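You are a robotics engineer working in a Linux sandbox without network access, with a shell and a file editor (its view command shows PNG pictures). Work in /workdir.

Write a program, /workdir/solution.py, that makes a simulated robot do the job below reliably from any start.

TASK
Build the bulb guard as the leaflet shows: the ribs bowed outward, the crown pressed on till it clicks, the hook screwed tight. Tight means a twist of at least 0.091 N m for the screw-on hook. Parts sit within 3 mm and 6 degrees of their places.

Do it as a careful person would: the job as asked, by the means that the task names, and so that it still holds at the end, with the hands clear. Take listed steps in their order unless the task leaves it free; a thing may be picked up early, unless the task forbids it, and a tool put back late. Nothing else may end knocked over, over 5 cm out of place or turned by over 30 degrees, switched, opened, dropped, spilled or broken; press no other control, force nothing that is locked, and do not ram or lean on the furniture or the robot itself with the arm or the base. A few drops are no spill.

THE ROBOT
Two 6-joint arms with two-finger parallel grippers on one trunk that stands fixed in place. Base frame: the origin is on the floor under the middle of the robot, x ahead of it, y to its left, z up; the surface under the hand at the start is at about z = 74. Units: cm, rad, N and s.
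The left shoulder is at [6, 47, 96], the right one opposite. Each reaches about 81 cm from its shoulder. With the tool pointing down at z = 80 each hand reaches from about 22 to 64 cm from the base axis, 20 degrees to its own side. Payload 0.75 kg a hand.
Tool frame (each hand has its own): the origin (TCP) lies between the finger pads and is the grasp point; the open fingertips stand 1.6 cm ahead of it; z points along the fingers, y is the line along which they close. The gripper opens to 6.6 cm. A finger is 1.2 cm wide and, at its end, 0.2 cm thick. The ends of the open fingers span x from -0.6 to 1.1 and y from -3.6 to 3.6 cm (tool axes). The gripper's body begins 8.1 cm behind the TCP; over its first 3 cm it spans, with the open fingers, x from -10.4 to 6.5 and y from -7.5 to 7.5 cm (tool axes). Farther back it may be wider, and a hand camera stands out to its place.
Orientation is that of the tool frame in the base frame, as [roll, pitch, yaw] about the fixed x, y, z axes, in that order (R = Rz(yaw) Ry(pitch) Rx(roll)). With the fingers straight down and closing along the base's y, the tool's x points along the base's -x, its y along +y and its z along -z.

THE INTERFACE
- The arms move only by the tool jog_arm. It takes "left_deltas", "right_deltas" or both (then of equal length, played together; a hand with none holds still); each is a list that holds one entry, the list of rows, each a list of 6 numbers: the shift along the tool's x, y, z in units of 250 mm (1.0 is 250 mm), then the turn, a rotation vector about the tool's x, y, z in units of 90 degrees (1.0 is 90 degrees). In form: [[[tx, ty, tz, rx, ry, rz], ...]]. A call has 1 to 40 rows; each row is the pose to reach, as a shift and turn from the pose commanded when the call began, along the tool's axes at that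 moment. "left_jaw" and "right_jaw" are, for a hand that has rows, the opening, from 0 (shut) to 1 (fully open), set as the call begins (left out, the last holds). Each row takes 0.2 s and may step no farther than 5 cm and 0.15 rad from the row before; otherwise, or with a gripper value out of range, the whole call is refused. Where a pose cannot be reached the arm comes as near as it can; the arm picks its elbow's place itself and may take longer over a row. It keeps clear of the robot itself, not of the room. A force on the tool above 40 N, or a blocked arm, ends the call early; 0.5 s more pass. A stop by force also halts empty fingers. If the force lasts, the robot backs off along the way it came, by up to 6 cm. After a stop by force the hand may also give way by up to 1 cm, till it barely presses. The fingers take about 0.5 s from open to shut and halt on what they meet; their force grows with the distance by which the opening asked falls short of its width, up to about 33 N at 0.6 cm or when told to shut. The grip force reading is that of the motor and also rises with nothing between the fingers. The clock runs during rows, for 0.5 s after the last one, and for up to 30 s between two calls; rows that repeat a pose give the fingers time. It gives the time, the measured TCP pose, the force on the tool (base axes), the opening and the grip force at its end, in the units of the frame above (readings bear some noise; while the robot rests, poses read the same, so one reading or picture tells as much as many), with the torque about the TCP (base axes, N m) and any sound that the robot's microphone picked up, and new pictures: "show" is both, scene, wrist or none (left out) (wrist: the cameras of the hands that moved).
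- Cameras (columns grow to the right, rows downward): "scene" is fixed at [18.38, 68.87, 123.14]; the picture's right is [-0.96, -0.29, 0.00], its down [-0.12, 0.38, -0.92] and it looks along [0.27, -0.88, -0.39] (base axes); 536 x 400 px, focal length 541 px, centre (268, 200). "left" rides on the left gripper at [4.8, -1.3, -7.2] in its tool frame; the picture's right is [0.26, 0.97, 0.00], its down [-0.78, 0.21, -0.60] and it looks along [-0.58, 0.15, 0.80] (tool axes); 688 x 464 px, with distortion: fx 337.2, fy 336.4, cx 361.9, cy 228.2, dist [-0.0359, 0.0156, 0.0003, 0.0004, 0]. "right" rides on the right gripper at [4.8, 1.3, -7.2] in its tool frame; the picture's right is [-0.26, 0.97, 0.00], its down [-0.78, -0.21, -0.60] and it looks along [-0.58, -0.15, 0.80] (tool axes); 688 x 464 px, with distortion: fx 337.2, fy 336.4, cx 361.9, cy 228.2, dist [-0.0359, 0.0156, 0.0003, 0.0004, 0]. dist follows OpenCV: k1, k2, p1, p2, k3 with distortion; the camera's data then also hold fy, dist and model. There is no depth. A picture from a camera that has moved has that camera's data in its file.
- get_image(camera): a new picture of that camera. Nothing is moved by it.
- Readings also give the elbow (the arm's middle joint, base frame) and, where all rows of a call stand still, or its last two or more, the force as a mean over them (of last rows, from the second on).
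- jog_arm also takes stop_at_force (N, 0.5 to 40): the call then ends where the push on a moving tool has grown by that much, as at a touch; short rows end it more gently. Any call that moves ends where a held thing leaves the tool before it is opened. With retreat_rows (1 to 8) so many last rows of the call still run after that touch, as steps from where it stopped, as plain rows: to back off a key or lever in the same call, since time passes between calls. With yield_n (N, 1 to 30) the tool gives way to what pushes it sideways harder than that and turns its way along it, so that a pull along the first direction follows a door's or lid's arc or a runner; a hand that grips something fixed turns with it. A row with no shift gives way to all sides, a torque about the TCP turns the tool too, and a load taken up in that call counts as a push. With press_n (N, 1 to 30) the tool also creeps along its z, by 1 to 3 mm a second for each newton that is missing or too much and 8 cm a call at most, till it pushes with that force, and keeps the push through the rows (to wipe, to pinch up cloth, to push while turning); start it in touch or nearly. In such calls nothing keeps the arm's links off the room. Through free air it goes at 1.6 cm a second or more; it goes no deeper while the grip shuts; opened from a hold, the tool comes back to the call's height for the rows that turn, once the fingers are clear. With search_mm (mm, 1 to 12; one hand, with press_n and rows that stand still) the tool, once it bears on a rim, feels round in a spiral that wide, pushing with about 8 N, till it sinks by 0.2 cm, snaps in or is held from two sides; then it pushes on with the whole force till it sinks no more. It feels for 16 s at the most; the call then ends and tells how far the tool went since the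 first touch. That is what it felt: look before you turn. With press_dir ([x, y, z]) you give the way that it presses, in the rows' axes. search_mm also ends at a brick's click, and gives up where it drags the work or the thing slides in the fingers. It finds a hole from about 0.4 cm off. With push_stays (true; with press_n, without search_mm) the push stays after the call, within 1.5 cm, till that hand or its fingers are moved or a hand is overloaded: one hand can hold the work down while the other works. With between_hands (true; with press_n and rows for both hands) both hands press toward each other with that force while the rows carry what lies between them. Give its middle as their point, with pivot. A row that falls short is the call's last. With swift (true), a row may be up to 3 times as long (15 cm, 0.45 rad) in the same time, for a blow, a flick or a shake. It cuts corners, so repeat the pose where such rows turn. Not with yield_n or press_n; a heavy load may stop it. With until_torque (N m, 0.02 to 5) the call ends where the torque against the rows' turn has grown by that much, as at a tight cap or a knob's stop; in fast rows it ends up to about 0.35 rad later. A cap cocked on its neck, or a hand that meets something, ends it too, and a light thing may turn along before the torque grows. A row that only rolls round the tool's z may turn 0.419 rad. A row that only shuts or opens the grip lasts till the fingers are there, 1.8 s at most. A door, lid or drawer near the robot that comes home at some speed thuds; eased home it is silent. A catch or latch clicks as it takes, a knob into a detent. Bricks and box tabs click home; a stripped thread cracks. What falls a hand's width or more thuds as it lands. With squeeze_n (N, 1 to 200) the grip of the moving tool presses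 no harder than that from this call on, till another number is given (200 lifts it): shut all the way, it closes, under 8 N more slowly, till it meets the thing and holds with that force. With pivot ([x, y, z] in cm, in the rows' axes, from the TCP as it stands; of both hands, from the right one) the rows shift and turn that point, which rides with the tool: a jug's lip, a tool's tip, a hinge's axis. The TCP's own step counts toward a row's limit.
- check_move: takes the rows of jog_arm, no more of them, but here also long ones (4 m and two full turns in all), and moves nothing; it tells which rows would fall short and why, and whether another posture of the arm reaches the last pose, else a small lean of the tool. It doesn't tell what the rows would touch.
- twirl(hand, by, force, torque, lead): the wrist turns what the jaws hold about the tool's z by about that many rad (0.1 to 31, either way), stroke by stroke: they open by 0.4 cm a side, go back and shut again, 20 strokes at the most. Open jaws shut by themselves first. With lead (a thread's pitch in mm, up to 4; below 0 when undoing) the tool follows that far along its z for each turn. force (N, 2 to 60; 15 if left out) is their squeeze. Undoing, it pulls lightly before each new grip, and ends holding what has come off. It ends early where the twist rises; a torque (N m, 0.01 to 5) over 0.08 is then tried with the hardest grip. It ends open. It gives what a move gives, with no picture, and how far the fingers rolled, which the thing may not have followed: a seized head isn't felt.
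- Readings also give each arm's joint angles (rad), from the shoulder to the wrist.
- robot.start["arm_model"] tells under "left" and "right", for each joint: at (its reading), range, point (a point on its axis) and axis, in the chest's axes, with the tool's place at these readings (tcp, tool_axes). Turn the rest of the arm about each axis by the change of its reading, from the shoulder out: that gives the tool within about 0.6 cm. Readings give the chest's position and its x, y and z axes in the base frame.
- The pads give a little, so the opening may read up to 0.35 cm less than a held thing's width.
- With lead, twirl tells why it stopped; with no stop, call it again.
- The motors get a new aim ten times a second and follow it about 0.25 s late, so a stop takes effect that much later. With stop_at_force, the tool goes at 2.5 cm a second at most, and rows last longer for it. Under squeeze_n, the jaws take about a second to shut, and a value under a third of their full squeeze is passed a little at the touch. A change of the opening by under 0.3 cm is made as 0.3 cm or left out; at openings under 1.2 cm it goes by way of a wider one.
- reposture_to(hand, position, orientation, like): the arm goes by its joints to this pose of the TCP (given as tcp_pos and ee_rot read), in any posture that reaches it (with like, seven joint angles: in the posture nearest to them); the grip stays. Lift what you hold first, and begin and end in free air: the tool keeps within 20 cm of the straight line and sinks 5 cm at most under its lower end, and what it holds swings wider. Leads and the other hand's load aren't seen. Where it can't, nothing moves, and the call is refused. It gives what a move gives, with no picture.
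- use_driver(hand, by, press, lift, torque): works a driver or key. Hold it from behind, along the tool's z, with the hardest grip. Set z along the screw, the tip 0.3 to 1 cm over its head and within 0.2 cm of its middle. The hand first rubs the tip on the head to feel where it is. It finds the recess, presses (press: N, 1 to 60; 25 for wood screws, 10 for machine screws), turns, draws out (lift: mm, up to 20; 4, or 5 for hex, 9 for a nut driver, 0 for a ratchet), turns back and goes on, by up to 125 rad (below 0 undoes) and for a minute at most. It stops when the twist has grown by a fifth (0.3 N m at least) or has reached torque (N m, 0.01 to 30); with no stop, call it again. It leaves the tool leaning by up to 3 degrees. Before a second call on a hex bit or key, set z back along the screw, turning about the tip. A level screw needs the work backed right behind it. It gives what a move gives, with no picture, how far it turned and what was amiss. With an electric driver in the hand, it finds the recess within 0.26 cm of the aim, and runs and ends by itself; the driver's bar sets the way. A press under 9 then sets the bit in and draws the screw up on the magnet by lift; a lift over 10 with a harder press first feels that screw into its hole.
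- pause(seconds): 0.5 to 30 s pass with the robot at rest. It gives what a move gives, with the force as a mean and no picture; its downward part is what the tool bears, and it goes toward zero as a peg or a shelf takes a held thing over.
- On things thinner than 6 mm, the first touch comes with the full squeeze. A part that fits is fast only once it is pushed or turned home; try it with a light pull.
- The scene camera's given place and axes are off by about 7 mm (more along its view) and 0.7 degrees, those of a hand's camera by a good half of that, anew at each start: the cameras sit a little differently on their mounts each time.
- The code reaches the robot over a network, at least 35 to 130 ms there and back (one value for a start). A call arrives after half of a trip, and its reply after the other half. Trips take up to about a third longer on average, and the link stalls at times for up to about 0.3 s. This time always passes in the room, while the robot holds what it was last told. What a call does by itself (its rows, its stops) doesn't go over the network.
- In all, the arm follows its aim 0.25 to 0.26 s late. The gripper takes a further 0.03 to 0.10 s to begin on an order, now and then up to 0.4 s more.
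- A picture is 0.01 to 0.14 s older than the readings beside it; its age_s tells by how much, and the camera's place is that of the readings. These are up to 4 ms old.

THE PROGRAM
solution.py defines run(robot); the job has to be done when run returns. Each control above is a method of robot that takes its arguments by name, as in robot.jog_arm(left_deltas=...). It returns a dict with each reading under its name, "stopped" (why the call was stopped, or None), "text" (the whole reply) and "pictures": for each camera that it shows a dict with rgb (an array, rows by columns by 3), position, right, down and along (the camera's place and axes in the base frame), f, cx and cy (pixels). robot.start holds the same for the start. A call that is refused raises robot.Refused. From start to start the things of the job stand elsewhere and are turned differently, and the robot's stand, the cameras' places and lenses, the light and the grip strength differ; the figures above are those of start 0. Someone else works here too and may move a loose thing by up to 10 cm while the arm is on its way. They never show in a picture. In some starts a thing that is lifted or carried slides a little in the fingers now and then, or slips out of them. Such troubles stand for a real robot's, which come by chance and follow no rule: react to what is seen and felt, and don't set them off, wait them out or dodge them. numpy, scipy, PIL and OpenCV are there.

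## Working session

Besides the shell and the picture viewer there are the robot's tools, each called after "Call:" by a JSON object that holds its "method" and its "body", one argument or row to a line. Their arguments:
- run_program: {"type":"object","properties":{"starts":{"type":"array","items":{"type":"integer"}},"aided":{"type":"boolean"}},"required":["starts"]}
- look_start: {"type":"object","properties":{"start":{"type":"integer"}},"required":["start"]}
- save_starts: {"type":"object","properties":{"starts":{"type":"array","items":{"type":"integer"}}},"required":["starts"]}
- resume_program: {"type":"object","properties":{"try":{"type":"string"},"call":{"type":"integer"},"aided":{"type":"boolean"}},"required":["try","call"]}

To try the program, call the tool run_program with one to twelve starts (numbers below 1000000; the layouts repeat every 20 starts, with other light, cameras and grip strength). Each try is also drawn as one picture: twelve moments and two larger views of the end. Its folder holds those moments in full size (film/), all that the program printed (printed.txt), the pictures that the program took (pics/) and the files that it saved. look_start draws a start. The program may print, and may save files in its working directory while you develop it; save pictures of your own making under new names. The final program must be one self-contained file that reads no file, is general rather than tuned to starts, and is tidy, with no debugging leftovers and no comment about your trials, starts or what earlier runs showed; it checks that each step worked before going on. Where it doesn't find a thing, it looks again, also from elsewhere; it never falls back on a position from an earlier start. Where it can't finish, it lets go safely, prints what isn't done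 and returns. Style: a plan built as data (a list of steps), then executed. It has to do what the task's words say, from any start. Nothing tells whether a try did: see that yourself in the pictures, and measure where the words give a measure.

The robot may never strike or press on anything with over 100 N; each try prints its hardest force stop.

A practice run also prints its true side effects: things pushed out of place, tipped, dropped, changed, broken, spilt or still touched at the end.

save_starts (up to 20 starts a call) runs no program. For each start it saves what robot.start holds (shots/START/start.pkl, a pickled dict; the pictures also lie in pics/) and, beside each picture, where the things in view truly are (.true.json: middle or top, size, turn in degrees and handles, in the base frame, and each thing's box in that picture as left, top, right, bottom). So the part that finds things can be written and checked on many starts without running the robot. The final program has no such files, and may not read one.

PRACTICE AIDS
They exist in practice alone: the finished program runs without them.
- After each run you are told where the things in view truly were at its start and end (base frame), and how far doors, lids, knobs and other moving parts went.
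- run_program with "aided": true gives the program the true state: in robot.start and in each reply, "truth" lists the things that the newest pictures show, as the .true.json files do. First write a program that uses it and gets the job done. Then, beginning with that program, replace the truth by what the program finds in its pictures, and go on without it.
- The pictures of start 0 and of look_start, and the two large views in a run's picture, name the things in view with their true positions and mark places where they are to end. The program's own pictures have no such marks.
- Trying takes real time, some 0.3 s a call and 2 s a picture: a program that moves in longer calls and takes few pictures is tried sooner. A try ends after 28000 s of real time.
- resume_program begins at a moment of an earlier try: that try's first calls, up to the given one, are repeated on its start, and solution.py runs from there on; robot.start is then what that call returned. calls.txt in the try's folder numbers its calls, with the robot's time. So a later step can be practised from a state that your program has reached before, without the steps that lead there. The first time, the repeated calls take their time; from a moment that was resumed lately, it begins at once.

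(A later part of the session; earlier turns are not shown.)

View /workdir/my/a.png

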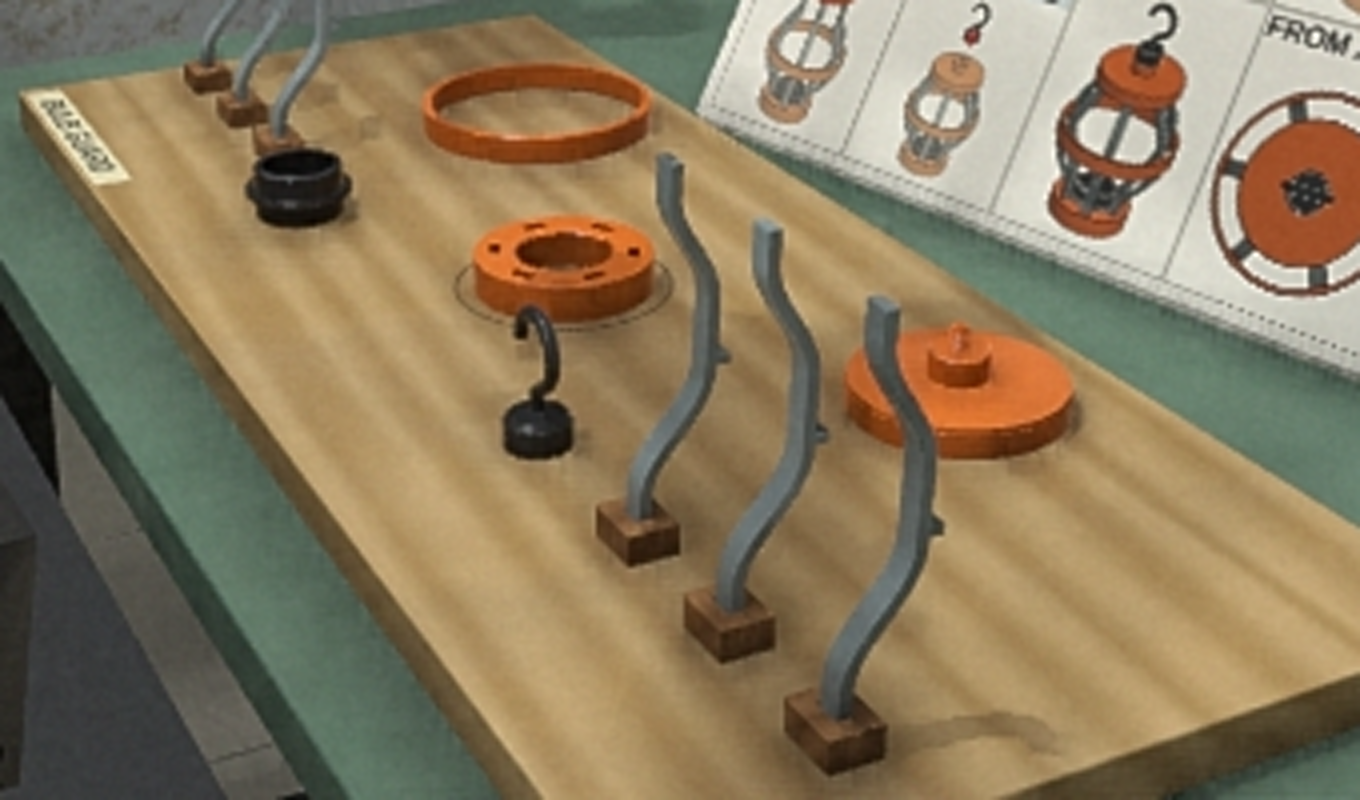

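```bash
cd /workdir && cat > solution.py <<'EOF'
import numpy as np, pickle, os, sys
from scipy.spatial.transform import Rotation as Rot

def pose(r,h):
    return np.array(r[h+'_tcp_pos'],float), Rot.from_euler('xyz',r[h+'_ee_rot']).as_matrix()
def down(yaw=0,pitch=0):
    return (Rot.from_euler('z',yaw,degrees=True)*Rot.from_euler('y',pitch,degrees=True)).as_matrix()@np.diag([-1.,1,-1])
class A:
    def __init__(s,robot):
        s.r=robot; s.last=robot.start; s.log=[]
    def go(s,h,p,R,show=None,jaw=None,step=3.,rstep=0.12,**kw):
        p0,R0=pose(s.last,h)
        d=R0.T@(np.array(p)-p0); w=Rot.from_matrix(R0.T@R).as_rotvec()
        n=int(max(1,np.ceil(np.linalg.norm(d)/step),np.ceil(np.linalg.norm(w)/rstep)))
        rows=[list(d/25*(i+1)/n)+list(w/(np.pi/2)*(i+1)/n) for i in range(n)]
        a={h+'_deltas':[rows]}
        if show: a['show']=show
        if jaw is not None: a[h+'_jaw']=jaw
        a.update(kw)
        s.last=s.r.jog_arm(**a); s.log.append((a,s.last))
        p1,R1=pose(s.last,h)
        print(h,'t',s.last['time'],'want',np.round(p,2),'err',np.round(p1-p,2),np.round(np.degrees(Rot.from_matrix(R1@R.T).as_rotvec()),2),s.last[h+'_ft_force'],s.last['stopped'])
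        return s.last
def run(robot):
    print(os.getcwd(), os.listdir('.'), os.path.exists('/workdir/shots'))
    print([m for m in dir(robot) if not m.startswith('_')])
    print(robot.start['truth'] if 'truth' in robot.start else None)
    a=A(robot)
    a.go('right',[30,-30,105],down())
    r=a.go('left',[44,-8,97],down(),show='wrist')
    print({k:v for k,v in r.items() if k not in('pictures',)})
    print(robot.check_move(left_deltas=[[[0,0,0,0,0,0]]]))
    print(robot.check_move(left_deltas=[[[-3,0,0,0,0,0]]]))
    a.go('left',[44,-8,97],down())
    a.go('left',[44,-8,97],down())
    a.go('left',[44,-8,90],down(),show='wrist')
    a.go('left',[42,-8,83],down(),show='wrist')
    a.go('left',[42,-8,97],down())
    a.go('left',[37,3,97],down())
    a.go('left',[33,3,84],down(0,-15),show='wrist')
    a.go('left',[33,3,100],down(0,0))
    a.go('left',[40,18.7,97],down(0,0),show='wrist')
    a.go('left',[40,18.7,97],down(90,0),show='wrist')
    a.go('left',[40,30,105],down(0,0))
    a.go('right',[50,-25,97],down(),show='wrist')
    a.go('right',[50,-22,84],down(),show='wrist')
    a.go('right',[50,-22,97],down())
    a.go('right',[34,-18,97],down())
    a.go('right',[34,-18,86],down(0,-15),show='wrist')
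    a.go('right',[34,-18,100],down())
    pickle.dump(a.log,open('log.pkl','wb'))
EOF
```

```text
(no output)
```

Call:
{"method": "run_program", "body": {
  "starts": [0],
  "aided": true
}}

```text
start 0: the program ran to its end; ended at 32 s after 21 calls; force stops 0; side effects: none; picture: runs/002_start0/film.png
truly, at the start (base frame, cm): guard collar middle [44.0, -8.2, 76.9], turned -93.0 degrees; holder bush middle [37.1, 5.1, 77.3], turned -93.0 degrees; curved guard rib middle [40.6, 12.5, 82.9], turned -3.0 degrees; curved guard rib middle [40.9, 18.7, 82.9], turned -3.0 degrees; curved guard rib middle [41.2, 24.9, 82.9], turned -3.0 degrees; curved guard rib middle [37.7, -28.4, 82.9], turned -3.0 degrees; curved guard rib middle [37.5, -34.6, 82.9], turned -3.0 degrees; curved guard rib middle [37.2, -40.8, 82.9], turned -3.0 degrees; guard hoop middle [52.3, 10.4, 76.8], turned -93.0 degrees; guard crown middle [51.7, -25.6, 77.7], turned -93.0 degrees; screw-on hook middle [36.4, -20.4, 78.9], turned -93.0 degrees; bulb guard jig board middle [44.0, -8.2, 75.6], turned -93.0 degrees
truly, at the end (base frame, cm): guard collar middle [44.0, -8.2, 76.9], turned -93.0 degrees; holder bush middle [37.1, 5.1, 77.3], turned -93.0 degrees; curved guard rib middle [40.6, 12.5, 82.9], turned -3.0 degrees; curved guard rib middle [40.9, 18.7, 82.9], turned -3.0 degrees; curved guard rib middle [41.2, 24.9, 82.9], turned -3.0 degrees; curved guard rib middle [37.7, -28.4, 82.9], turned -3.0 degrees; curved guard rib middle [37.5, -34.6, 82.9], turned -3.0 degrees; curved guard rib middle [37.2, -40.8, 82.9], turned -3.0 degrees; guard hoop middle [52.3, 10.4, 76.8], turned -93.0 degrees; guard crown middle [51.7, -25.6, 77.7], turned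 -93.0 degrees; screw-on hook middle [36.4, -20.4, 78.9], turned -93.0 degrees; bulb guard jig board middle [44.0, -8.2, 75.6], turned -93.0 degrees
_top_z': [75.9, 89.9]}, {'name': 'curved guard rib', 'centre': [37.2, -40.8, 82.9], 'size': [3.2, 1.0, 13.8], 'yaw': -3.0, 'tilt': 3, 'foot_top_z': [75.9, 89.9]}, {'name': 'guard hoop', 'centre': [52.3, 10.4, 76.8], 'size': [11.8, 11.8, 1.4], 'yaw': -93.0, 'tilt': 0, 'foot_top_z': [76.1, 77.5]}, {'name': 'guard crown', 'centre': [51.7, -25.6, 77.7], 'size': [8.6, 8.6, 3.3], 'yaw': -93.0, 'tilt': 0, 'foot_top_z': [76.1, 79.4]}, {'name': 'screw-on hook', 'centre': [36.4, -20.4, 78.9], 'size': [3.5, 2.6, 5.6], 'yaw': -93.0, 'tilt': 0, 'foot_top_z': [76.1, 81.7]}, {'name': 'bulb guard jig board', 'centre': [44.0, -8.2, 75.6], 'size': [74.0, 31.0, 3.3], 'yaw': -93.0, 'tilt': 0, 'foot_top_z': [74.0, 77.3]}, {'name': 'bulb guard leaflet', 'centre': [77.0, -8.7, 87.3], 'size': [42.0, 19.3, 26.5], 'yaw': -88.0, 'tilt': 0, 'foot_top_z': [74.0, 100.5]}], 'pictures': {}}
left t 5.0 want [44 -8 97] err [-5.07  9.6   1.76] [ 0.21  0.11 -0.21] [-1.5, 1.4, 0.8] None
left t 5.8 want [44 -8 97] err [-5.07  9.54  1.66] [ 0.09 -0.   -0.21] [-0.5, 1.3, 0.3] None
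left t 6.6 want [44 -8 90] err [-5.1   9.47  8.42] [ 0.32  0.11 -0.21] [-1.2, 1.3, 0.9] None
left t 7.5 want [42 -8 83] err [-2.99  9.2  14.8 ] [ 0.21 -0.   -0.21] [-0.7, 1.0, 1.5] None
left t 8.3 want [42 -8 97] err [-3.02  9.11  0.71] [ 0.21 -0.   -0.21] [0.0, 1.1, 1.3] None
left t 9.4 want [37  3 97] err [ 0.1  -0.09 -1.99] [1.58 1.15 0.25] [4.9, -7.3, 1.3] None
left t 10.8 want [33  3 84] err [-0.11  0.    0.41] [-0.31 -0.18  0.01] [2.9, -5.4, 0.2] None
left t 12.6 want [ 33   3 100] err [-0.33  0.13  0.74] [-1.12 -0.97 -0.1 ] [-2.6, 3.6, -1.7] None
left t 14.4 want [40.  18.7 97. ] err [-0.09 -0.16 -0.78] [ 0.49  1.09 -0.1 ] [4.6, -3.6, 0.0] None
left t 17.9 want [40.  18.7 97. ] err [ 0.06  0.08 -0.07] [-0.11  0.21 -0.01] [2.7, -2.1, -0.5] None
left t 21.3 want [ 40  30 105] err [-0.06  0.04  0.07] [-0.61 -0.12  0.49] [2.5, -2.0, -1.3] None
right t 23.5 want [ 50 -25  97] err [-0.36 -0.08  0.64] [ 0.72 -0.11  0.21] [-5.6, -2.3, -2.1] None
right t 25.1 want [ 50 -22  84] err [0.63 0.27 0.55] [ 0.49 -0.69  0.09] [1.0, -0.2, 1.1] None
right t 26.8 want [ 50 -22  97] err [-0.14 -0.18 -2.72] [-1.52  2.12  0.06] [-0.3, -0.7, -1.9] None
right t 28.6 want [ 34 -18  97] err [0.22 0.09 0.81] [-0.21 -0.69 -0.09] [3.7, 4.3, 0.2] None
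right t 30.0 want [ 34 -18  86] err [0.14 0.21 1.29] [ 1.62 -1.28 -0.26] [1.4, 0.6, 1.5] None
right t 31.6 want [ 34 -18 100] err [-0.31  0.11 -1.5 ] [-1.7   0.68  0.22] [-1.2, -0.1, -1.1] None
```

```bash
cd /workdir && ls runs/002_start0 runs/002_start0/pics && cut -c1-900 runs/002_start0/printed.txt | head -12; cat runs/002_start0/calls.txt | cut -c1-200 | head -8; python3 -c "
import pickle
L=pickle.load(open('runs/002_start0/log.pkl','rb'))
for a,r in L[1:3]: print(r['text']); print(r.keys())
"
```

```text
runs/002_start0:
calls.txt
film
film.png
log.pkl
pics
printed.txt
solution.py

runs/002_start0/pics:
000_left.json
000_left.png
000_right.json
000_right.png
000_scene.json
000_scene.png
002_left.json
002_left.png
008_left.json
008_left.png
009_left.json
009_left.png
012_left.json
012_left.png
015_left.json
015_left.png
016_left.json
016_left.png
019_right.json
019_right.png
021_right.json
021_right.png
025_right.json
025_right.png
/workdir/runs/002_start0 ['.link', 'solution.py', 'printed.txt', 'pics'] True
['Refused', 'start']
[{'name': 'guard collar', 'centre': [44.0, -8.2, 76.9], 'size': [7.8, 7.8, 1.6], 'yaw': -93.0, 'tilt': 0, 'foot_top_z': [76.1, 77.7]}, {'name': 'holder bush', 'centre': [37.1, 5.1, 77.3], 'size': [5.0, 5.0, 2.5], 'yaw': -93.0, 'tilt': 0, 'foot_top_z': [76.1, 78.6]}, {'name': 'curved guard rib', 'centre': [40.6, 12.5, 82.9], 'size': [3.2, 1.0, 13.8], 'yaw': -3.0, 'tilt': 3, 'foot_top_z': [75.9, 89.9]}, {'name': 'curved guard rib', 'centre': [40.9, 18.7, 82.9], 'size': [3.2, 1.0, 13.8], 'yaw': -3.0, 'tilt': 3, 'foot_top_z': [75.9, 89.9]}, {'name': 'curved guard rib', 'centre': [41.2, 24.9, 82.9], 'size': [3.2, 1.0, 13.8], 'yaw': -3.0, 'tilt': 3, 'foot_top_z': [75.9, 89.9]}, {'name': 'curved guard rib', 'centre': [37.7, -28.4, 82.9], 'size':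 [3.2, 1.0, 13.8], 'yaw': -3.0, 'tilt': 3, 'foot_top_z': [75.9, 89.9]}, {'name': 'curved guard rib', 'centre': [37.5, -34.6, 82.9], 'size': [3.2, 1.0, 1
right t 2.1 want [ 30 -30 105] err [ 0.08  0.37 -0.22] [-0.09  0.63 -0.02] [2.5, 2.1, 1.7] None
left t 4.0 want [44 -8 97] err [-5.06  9.6   1.74] [ 0.21 -0.   -0.21] [-1.6, 1.7, 0.5] None
{'stopped': None, 'text': "time: 4.0\nleft_tcp_pos: [38.94, 1.6, 98.74]\nleft_ee_rot: [3.138, 0.0, 3.138]\nleft_ft_force: [-1.6, 1.7, 0.5]\nleft_wrist_torque: [-0.09, -0.07, 0.0]\nleft_grip_width: 6.6\nleft_grip_force: 0.1\nleft_joint angles: [0.942, 0.976, 0.0, 0.227, 0.0, 1.943, 0.939]\nleft_elbow: [22.49, 24.21, 107.9]\nleft hand out of reach, approached as far as the arm can: row 5 (row 5: the arm is stretched; short by 2.7 cm and 0.0 rad)\nright_tcp_pos: [30.06, -29.74, 104.74]\nright_ee_rot: [-3.14, -0.011, 3.138]\nright_ft_force: [2.3, 2.4, 1.7]\nright_wrist_torque: [-0.08, 0.05, 0.0]\nright_grip_width: 6.6\nright_grip_force: 0.1\nright_joint angles: [0.62, -0.201, 0.0, 1.833, 0.003, 1.518, 0.62]\nright_elbow: [5.91, -47.11, 126.59]\nleft joints allow a turn about the tool's z of: [4.014, -2.094]\nchest position: [-0.0, -0.01, 96.01]\nchest axes: [[1.0, 0.0, 0.0], [0.0, 1.0, 0.0],
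{'stopped': None, 'text': 'every row is in reach', 'every row is in reach': '', 'truth': [{'name': 'guard collar', 'centre': [44.0, -8.2, 76.9], 'size': [7.8, 7.8, 1.6], 'yaw': -93.0, 'tilt': 0, 'foot_top_z': [76.1, 77.7]}, {'name': 'holder bush', 'centre': [37.1, 5.1, 77.3], 'size': [5.0, 5.0, 2.5], 'yaw': -93.0, 'tilt': 0, 'foot_top_z': [76.1, 78.6]}, {'name': 'curved guard rib', 'centre': [40.6, 12.5, 82.9], 'size': [3.2, 1.0, 13.8], 'yaw': -3.0, 'tilt': 3, 'foot_top_z': [75.9, 89.9]}, {'name': 'curved guard rib', 'centre': [40.9, 18.7, 82.9], 'size': [3.2, 1.0, 13.8], 'yaw': -3.0, 'tilt': 3, 'foot_top_z': [75.9, 89.9]}, {'name': 'curved guard rib', 'centre': [41.2, 24.9, 82.9], 'size': [3.2, 1.0, 13.8], 'yaw': -3.0, 'tilt': 3, 'foot_top_z': [75.9, 89.9]}, {'name': 'curved guard rib', 'centre': [37.7, -28.4, 82.9], 'size': [3.2, 1.0, 13.8], 'yaw': -3.0, 'tilt': 3, 'foot_top_z': [75.9,
{'stopped': None, 'text': 'left hand would fall short: row 1 (row 1: the arm is stretched; short by 74.8 cm and 0.0 rad; no clear posture reaches the last pose from here)', 'left hand would fall short': 'row 1 (row 1: the arm is stretched; short by 74.8 cm and 0.0 rad; no clear posture reaches the last pose from here)', 'truth': [{'name': 'guard collar', 'centre': [44.0, -8.2, 76.9], 'size': [7.8, 7.8, 1.6], 'yaw': -93.0, 'tilt': 0, 'foot_top_z': [76.1, 77.7]}, {'name': 'holder bush', 'centre': [37.1, 5.1, 77.3], 'size': [5.0, 5.0, 2.5], 'yaw': -93.0, 'tilt': 0, 'foot_top_z': [76.1, 78.6]}, {'name': 'curved guard rib', 'centre': [40.6, 12.5, 82.9], 'size': [3.2, 1.0, 13.8], 'yaw': -3.0, 'tilt': 3, 'foot_top_z': [75.9, 89.9]}, {'name': 'curved guard rib', 'centre': [40.9, 18.7, 82.9], 'size': [3.2, 1.0, 13.8], 'yaw': -3.0, 'tilt': 3, 'foot_top_z': [75.9, 89.9]}, {'name': 'curved guard rib
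left t 5.0 want [44 -8 97] err [-5.07  9.6   1.76] [ 0.21  0.11 -0.21] [-1.5, 1.4, 0.8] None
left t 5.8 want [44 -8 97] err [-5.07  9.54  1.66] [ 0.09 -0.   -0.21] [-0.5, 1.3, 0.3] None
left t 6.6 want [44 -8 90] err [-5.1   9.47  8.42] [ 0.32  0.11 -0.21] [-1.2, 1.3, 0.9] None
left t 7.5 want [42 -8 83] err [-2.99  9.2  14.8 ] [ 0.21 -0.   -0.21] [-0.7, 1.0, 1.5] None
1 2.1 s jog_arm
2 4.0 s jog_arm
3 4.1 s check_move
4 4.2 s check_move
5 5.0 s jog_arm
6 5.8 s jog_arm
7 6.6 s jog_arm
8 7.5 s jog_arm
time: 4.0
left_tcp_pos: [38.94, 1.6, 98.74]
left_ee_rot: [3.138, 0.0, 3.138]
left_ft_force: [-1.6, 1.7, 0.5]
left_wrist_torque: [-0.09, -0.07, 0.0]
left_grip_width: 6.6
left_grip_force: 0.1
left_joint angles: [0.942, 0.976, 0.0, 0.227, 0.0, 1.943, 0.939]
left_elbow: [22.49, 24.21, 107.9]
left hand out of reach, approached as far as the arm can: row 5 (row 5: the arm is stretched; short by 2.7 cm and 0.0 rad)
right_tcp_pos: [30.06, -29.74, 104.74]
right_ee_rot: [-3.14, -0.011, 3.138]
right_ft_force: [2.3, 2.4, 1.7]
right_wrist_torque: [-0.08, 0.05, 0.0]
right_grip_width: 6.6
right_grip_force: 0.1
right_joint angles: [0.62, -0.201, 0.0, 1.833, 0.003, 1.518, 0.62]
right_elbow: [5.91, -47.11, 126.59]
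left joints allow a turn about the tool's z of: [4.014, -2.094]
chest position: [-0.0, -0.01, 96.01]
chest axes: [[1.0, 0.0, 0.0], [0.0, 1.0, 0.0], [0.0, 0.0, 1.0]]
dict_keys(['stopped', 'text', 'time', 'left_tcp_pos', 'left_ee_rot', 'left_ft_force', 'left_wrist_torque', 'left_grip_width', 'left_grip_force', 'left_joint angles', 'left_elbow', 'left hand out of reach, approached as far as the arm can', 'right_tcp_pos', 'right_ee_rot', 'right_ft_force', 'right_wrist_torque', 'right_grip_width', 'right_grip_force', 'right_joint angles', 'right_elbow', "left joints allow a turn about the tool's z of", 'chest position', 'chest axes', 'truth', 'pictures'])
time: 5.0
left_tcp_pos: [38.93, 1.6, 98.76]
left_ee_rot: [3.138, -0.002, 3.138]
left_ft_force: [-1.5, 1.4, 0.8]
left_wrist_torque: [-0.09, -0.02, -0.03]
left_grip_width: 6.6
left_grip_force: 0.1
left_joint angles: [0.944, 0.979, 0.0, 0.22, 0.0, 1.948, 0.939]
left_elbow: [22.6, 24.2, 107.8]
left hand out of reach, approached as far as the arm can: row 1 (row 1: the arm is stretched; short by 2.8 cm and 0.0 rad)
right_tcp_pos: [30.05, -29.75, 104.73]
right_ee_rot: [-3.138, -0.011, 3.138]
right_ft_force: [2.7, 2.0, 0.7]
right_wrist_torque: [-0.09, 0.06, 0.0]
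right_grip_width: 6.6
right_grip_force: 0.0
right_joint angles: [0.618, -0.201, 0.0, 1.834, 0.003, 1.518, 0.62]
right_elbow: [5.91, -47.11, 126.59]
left joints allow a turn about the tool's z of: [4.014, -2.094]
chest position: [-0.0, -0.01, 96.01]
chest axes: [[1.0, 0.0, 0.0], [0.0, 1.0, 0.0], [0.0, 0.0, 1.0]]
dict_keys(['stopped', 'text', 'time', 'left_tcp_pos', 'left_ee_rot', 'left_ft_force', 'left_wrist_torque', 'left_grip_width', 'left_grip_force', 'left_joint angles', 'left_elbow', 'left hand out of reach, approached as far as the arm can', 'right_tcp_pos', 'right_ee_rot', 'right_ft_force', 'right_wrist_torque', 'right_grip_width', 'right_grip_force', 'right_joint angles', 'right_elbow', "left joints allow a turn about the tool's z of", 'chest position', 'chest axes', 'truth', 'pictures'])
```

```bash
cd /workdir && cat > mont.py <<'EOF'
import sys,cv2,numpy as np
def mont(files,out,cols=2,scale=1.0):
    ims=[cv2.imread(f) if isinstance(f,str) else f for f in files]
    H=max(i.shape[0] for i in ims);W=max(i.shape[1] for i in ims)
    o=[]
    for f,i in zip(files,ims):
        i=cv2.copyMakeBorder(i,0,H-i.shape[0],0,W-i.shape[1],cv2.BORDER_CONSTANT)
        if scale!=1: i=cv2.resize(i,None,fx=scale,fy=scale,interpolation=cv2.INTER_AREA if scale<1 else cv2.INTER_CUBIC)
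        if isinstance(f,str): cv2.putText(i,f.split('/')[-1],(5,15),0,0.5,(0,255,255),1)
        o.append(i)
    while len(o)%cols: o.append(o[0]*0)
    cv2.imwrite(out,np.vstack([np.hstack(o[i:i+cols]) for i in range(0,len(o),cols)]))
if __name__=='__main__':
    mont(sys.argv[4:],sys.argv[1],int(sys.argv[2]),float(sys.argv[3]))
EOF
cd runs/002_start0/pics; python3 /workdir/mont.py /workdir/my/a.png 2 1 012_left.png 015_left.png 016_left.png 021_right.png 025_right.png 002_left.png
```

```text
(no output)
```

View /workdir/my/a.png

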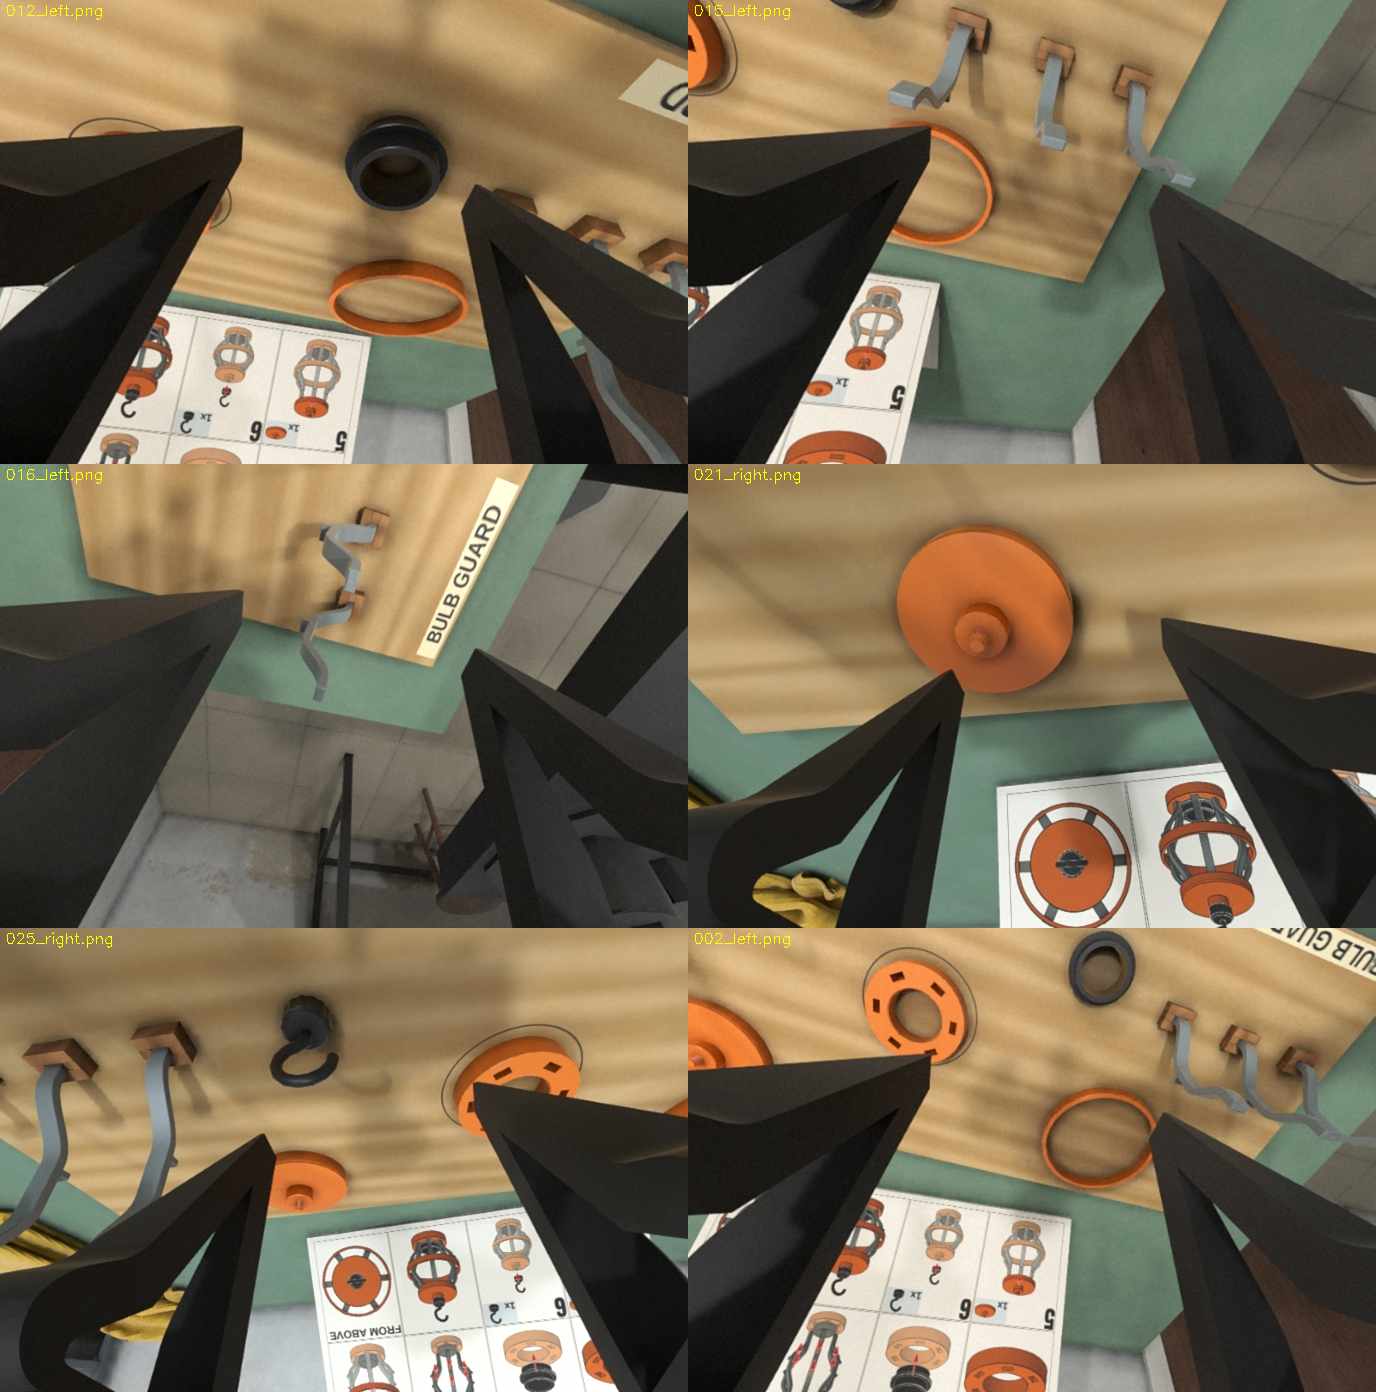

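```bash
cd /workdir && cat > kin.py <<'EOF'
import numpy as np
from scipy.spatial.transform import Rotation as Rot
J6=[0,1,3,4,5,6]
def rv(w):
    w=np.asarray(w,float); t=np.sqrt(w@w)
    K=np.array([[0,-w[2],w[1]],[w[2],0,-w[0]],[-w[1],w[0],0]])
    if t<1e-9: return np.eye(3)+K
    return np.eye(3)+np.sin(t)/t*K+(1-np.cos(t))/t**2*K@K
def logr(R): return Rot.from_matrix(R).as_rotvec()
def T(R=None,p=(0,0,0)):
    M=np.eye(4); M[:3,3]=p
    if R is not None: M[:3,:3]=R
    return M
def inv(M): return T(M[:3,:3].T,-M[:3,:3].T@M[:3,3])
def rz(d): return rv([0,0,np.radians(d)])
def ry(d): return rv([0,np.radians(d),0])
def rx(d): return rv([np.radians(d),0,0])
DOWN=np.diag([-1.,1,-1])
def down(yaw=0,lean=0): return rz(yaw)@ry(-lean)@DOWN
def rpose(r,h): return T(Rot.from_euler('xyz',r[h+'_ee_rot']).as_matrix(),r[h+'_tcp_pos'])
def rq(r,h): return np.array(r[h+'_joint angles'])[J6]
class Kin:
    def __init__(s,start,h):
        m=start['arm_model'][h]
        s.at=np.array(m['at'])[J6]; s.lim=np.array(m['range'])[J6]
        s.pt=np.array(m['point'])[J6]+start['chest position']
        ax=np.array(m['axis'])[J6]; s.ax=ax/np.linalg.norm(ax,axis=1)[:,None]
        u,_,v=np.linalg.svd(np.array(m['tool_axes']).T)
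        s.M=T(u@v,np.array(m['tcp'])+start['chest position'])
    def fk(s,q,jac=False):
        R=np.eye(3);p=np.zeros(3);A=[];P=[]
        for i in range(6):
            A.append(R@s.ax[i]);P.append(R@s.pt[i]+p)
            R=R@rv(s.ax[i]*(q[i]-s.at[i])); p=P[-1]-R@s.pt[i]
        M=T(R,p)@s.M
        if not jac: return M
        A=np.array(A);P=np.array(P)
        return M,np.vstack([np.cross(A,M[:3,3]-P).T,A.T]),P
    def ik(s,M,q,n=40):
        q=np.array(q,float);W=np.array([1,1,1,20,20,20.])
        for _ in range(n):
            F,J,_P=s.fk(q,True)
            e=np.r_[M[:3,3]-F[:3,3],logr(M[:3,:3]@F[:3,:3].T)]*W
            if np.linalg.norm(e)<1e-3: break
            J=J*W[:,None]
            d=np.linalg.solve(J.T@J+0.05*np.eye(6),J.T@e)
            q=np.clip(q+d/max(1,np.abs(d).max()/0.4),s.lim[:,0],s.lim[:,1])
        return q,np.linalg.norm(e)
EOF
cat > dev.py <<'EOF'
import numpy as np, pickle
from kin import *
class A:
    def __init__(s,robot):
        s.r=robot; s.last=robot.start; s.log=[('start',{},robot.start,{})]
        s.kin={h:Kin(robot.start,h) for h in('left','right')} if 'arm_model' in robot.start else None
        s.cmd={h:rpose(s.last,h) for h in('left','right')}
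    def call(s,name,**a):
        r=getattr(s.r,name)(**a)
        if 'left_tcp_pos' in r: s.last=r
        s.log.append((name,a,r,{h:m.copy() for h,m in s.cmd.items()}))
        return r
    def rep(s,h,M):
        s.cmd[h]=M.copy()
        return s.call('reposture_to',hand=h,position=M[:3,3].tolist(),orientation=Rot.from_matrix(M[:3,:3]).as_euler('xyz').tolist(),like=s.last[h+'_joint angles'])
    def go(s,h,M,show=None,jaw=None,step=2.5,rstep=0.1,hold=0,quiet=False,**kw):
        D=inv(s.cmd[h])@M; d=D[:3,3]; w=logr(D[:3,:3])
        n=int(max(1,np.ceil(np.linalg.norm(d)/step),np.ceil(np.linalg.norm(w)/rstep)))
        rows=[list(d/25*(i+1)/n)+list(w/(np.pi/2)*(i+1)/n) for i in range(n)]
        rows+=[rows[-1]]*hold
        a={h+'_deltas':[rows]}
        if show: a['show']=show
        if jaw is not None: a[h+'_jaw']=jaw
        a.update(kw)
        s.cmd[h]=M.copy()
        r=s.call('jog_arm',**a)
        F=rpose(r,h)
        extra=[k+': '+str(v) for k,v in r.items() if k not in s.log[0][2] and 'joints allow' not in k and k!='truth']
        if not quiet: print(len(s.log)-1,h,'t',r['time'],'cmd',np.round(M[:3,3],2),'err',np.round(F[:3,3]-M[:3,3],2),np.round(np.degrees(logr(F[:3,:3]@M[:3,:3].T)),2),r[h+'_ft_force'],r[h+'_grip_width'],r['stopped'],extra)
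        return r
    def save(s): pickle.dump(s.log,open('log.pkl','wb'))
EOF
cat > solution.py <<'EOF'
import sys; sys.path.insert(0,'/workdir')
from dev import *
def run(robot):
    a=A(robot)
    try:
        r=a.rep('left',T(down(),[32,25,102])); print(r['text'])
        a.rep('right',T(down(),[32,-20,102]))
        rng=np.random.default_rng(0)
        h='right'
        for c in ([34,-22,100],[42,-12,96]):
            c=np.array(c,float)
            for i in range(25):
                M=T(rv(rng.normal(size=3)*0.12)@down(),c+rng.uniform(-3,3,3))
                if a.kin[h].ik(M,rq(a.last,h))[1]>0.01: continue
                a.go(h,M,quiet=True)
                if i%5==0:
                    a.go(h,M,quiet=True)
                    a.go(h,M,quiet=True,hold=8)
        # small steps, one joint at a time
        a.go(h,T(down(),[40,-14,97]))
        q0,_=a.kin[h].ik(a.cmd[h],rq(a.last,h))
        for j in range(6):
            for d in [0.04,0.044,0.048,0.04,0.032,0.024,0.016,0.008,0,-0.008]:
                q=q0.copy();q[j]+=d
                a.go(h,a.kin[h].fk(q),quiet=True)
        a.go(h,T(down(),[42,-8,92]),show='wrist')
        a.go(h,T(down(),[45,-8,85]),show='wrist')
        a.go(h,T(down(),[47,-9.5,81]),show='wrist')
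        a.go(h,T(down(),[47,-9.5,86]),jaw=0)
        a.go(h,T(down(),[44,-15,86]),show='wrist')
        a.go(h,T(down(),[44,-15,78.6]),show='both')
        for y in (-13,-12,-11,-10,-9):
            a.go(h,T(down(),[44,y,78.6]),step=0.5)
        a.go(h,T(down(),[44,-12,90]),show='both')
    finally: a.save()
EOF
```

```text
(no output)
```

Call:
{"method": "run_program", "body": {
  "starts": [0]
}}

```text
start 0: the program ran to its end; ended at 161 s after 142 calls; force stops 0; side effects: none; picture: runs/003_start0/film.png
truly, at the start (base frame, cm): guard collar middle [44.0, -8.2, 76.9], turned -93.0 degrees; holder bush middle [37.1, 5.1, 77.3], turned -93.0 degrees; curved guard rib middle [40.6, 12.5, 82.9], turned -3.0 degrees; curved guard rib middle [40.9, 18.7, 82.9], turned -3.0 degrees; curved guard rib middle [41.2, 24.9, 82.9], turned -3.0 degrees; curved guard rib middle [37.7, -28.4, 82.9], turned -3.0 degrees; curved guard rib middle [37.5, -34.6, 82.9], turned -3.0 degrees; curved guard rib middle [37.2, -40.8, 82.9], turned -3.0 degrees; guard hoop middle [52.3, 10.4, 76.8], turned -93.0 degrees; guard crown middle [51.7, -25.6, 77.7], turned -93.0 degrees; screw-on hook middle [36.4, -20.4, 78.9], turned -93.0 degrees; bulb guard jig board middle [44.0, -8.2, 75.6], turned -93.0 degrees
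truly, at the end (base frame, cm): guard collar middle [43.8, -4.8, 76.9], turned -89.0 degrees; holder bush middle [37.1, 5.1, 77.3], turned -93.0 degrees; curved guard rib middle [40.6, 12.5, 82.9], turned -3.0 degrees; curved guard rib middle [40.9, 18.7, 82.9], turned -3.0 degrees; curved guard rib middle [41.2, 24.9, 82.9], turned -3.0 degrees; curved guard rib middle [37.7, -28.4, 82.9], turned -3.0 degrees; curved guard rib middle [37.5, -34.6, 82.9], turned -3.0 degrees; curved guard rib middle [37.2, -40.8, 82.9], turned -3.0 degrees; guard hoop middle [52.3, 10.4, 76.8], turned -93.0 degrees; guard crown middle [51.7, -25.6, 77.7], turned -93.0 degrees; screw-on hook middle [36.4, -20.4, 78.9], turned -93.0 degrees; bulb guard jig board middle [44.0, -8.2, 75.6], turned -93.0 degrees; bulb guard leaflet middle [77.0, -8.7, 87.3], turned -88.0 degrees
time: 1.4
left_tcp_pos: [32.04, 24.72, 100.97]
left_ee_rot: [3.119, -0.026, -3.141]
left_ft_force: [2.7, -2.8, 1.1]
left_wrist_torque: [0.04, 0.09, 0.04]
left_grip_width: 6.6
left_grip_force: 0.0
left_joint angles: [0.707, -0.017, 0.0, 1.761, 0.0, 1.433, 0.707]
left_elbow: [10.09, 43.5, 126.1]
right_tcp_pos: [26.63, -11.58, 108.48]
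right_ee_rot: [-3.133, -0.005, -3.14]
right_ft_force: [1.4, 2.0, 2.0]
right_wrist_torque: [-0.1, 0.02, -0.01]
right_grip_width: 6.6
right_grip_force: 0.0
right_joint angles: [1.044, 0.19, 0.0, 1.244, 0.002, 1.719, 1.042]
right_elbow: [11.8, -37.1, 124.3]
chest position: [-0.0, -0.01, 96.01]
chest axes: [[1.0, 0.0, 0.0], [0.0, 1.0, 0.0], [0.0, 0.0, 1.0]]
70 right t 97.5 cmd [ 40. -14.  97.] err [ 0.07  0.14 -1.9 ] [-2.09  1.61 -0.18] [4.3, 4.7, 0.1] 6.6 None []
131 right t 147.8 cmd [42. -8. 92.] err [-0.3  -0.36 -0.85] [-0.89  0.8  -0.08] [-4.3, -4.8, -0.6] 6.6 None []
132 right t 149.3 cmd [45. -8. 85.] err [-0.71 -0.38 -0.74] [-1.12  1.09 -0.08] [-4.0, -4.3, 0.4] 6.6 None []
133 right t 150.3 cmd [47.  -9.5 81. ] err [-0.57 -0.07 -0.21] [-0.38  0.52 -0.2 ] [1.0, 1.2, 1.0] 6.6 None []
134 right t 151.8 cmd [47.  -9.5 86. ] err [-0.98 -0.5  -3.09] [-2.21  2.3  -0.16] [0.0, -0.4, -1.8] 0.0 None []
135 right t 153.1 cmd [ 44. -15.  86.] err [-0.64 -0.09 -2.19] [-1.81  2.12 -0.17] [3.8, 3.1, 0.2] 0.0 None []
136 right t 154.3 cmd [ 44.  -15.   78.6] err [-0.17  0.17 -0.31] [-0.32  0.4  -0.2 ] [1.0, 0.2, 0.7] 0.0 None []
137 right t 155.7 cmd [ 44.  -13.   78.6] err [-0.31 -0.42 -0.68] [-0.72  0.8  -0.09] [-4.4, -2.9, 1.4] 0.0 None []
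138 right t 156.8 cmd [ 44.  -12.   78.6] err [-0.33 -0.51 -0.63] [-0.72  0.69 -0.2 ] [-3.7, -4.9, 1.5] 0.0 None []
139 right t 157.8 cmd [ 44.  -11.   78.6] err [-0.31 -0.51 -0.67] [-0.78  0.69 -0.14] [-4.4, -5.3, 1.8] 0.0 None []
140 right t 158.8 cmd [ 44.  -10.   78.6] err [-0.43 -0.47 -0.59] [-0.78  0.69 -0.09] [-5.2, -4.7, 1.5] 0.0 None []
141 right t 159.8 cmd [44.  -9.  78.6] err [-0.21 -0.55 -0.64] [-0.78  0.63 -0.14] [-4.1, -4.8, 2.3] 0.0 None []
142 right t 161.4 cmd [ 44. -12.  90.] err [-0.69 -0.35 -2.64] [-2.26  2.3  -0.16] [-0.6, -1.1, -2.0] 0.0 None []
```

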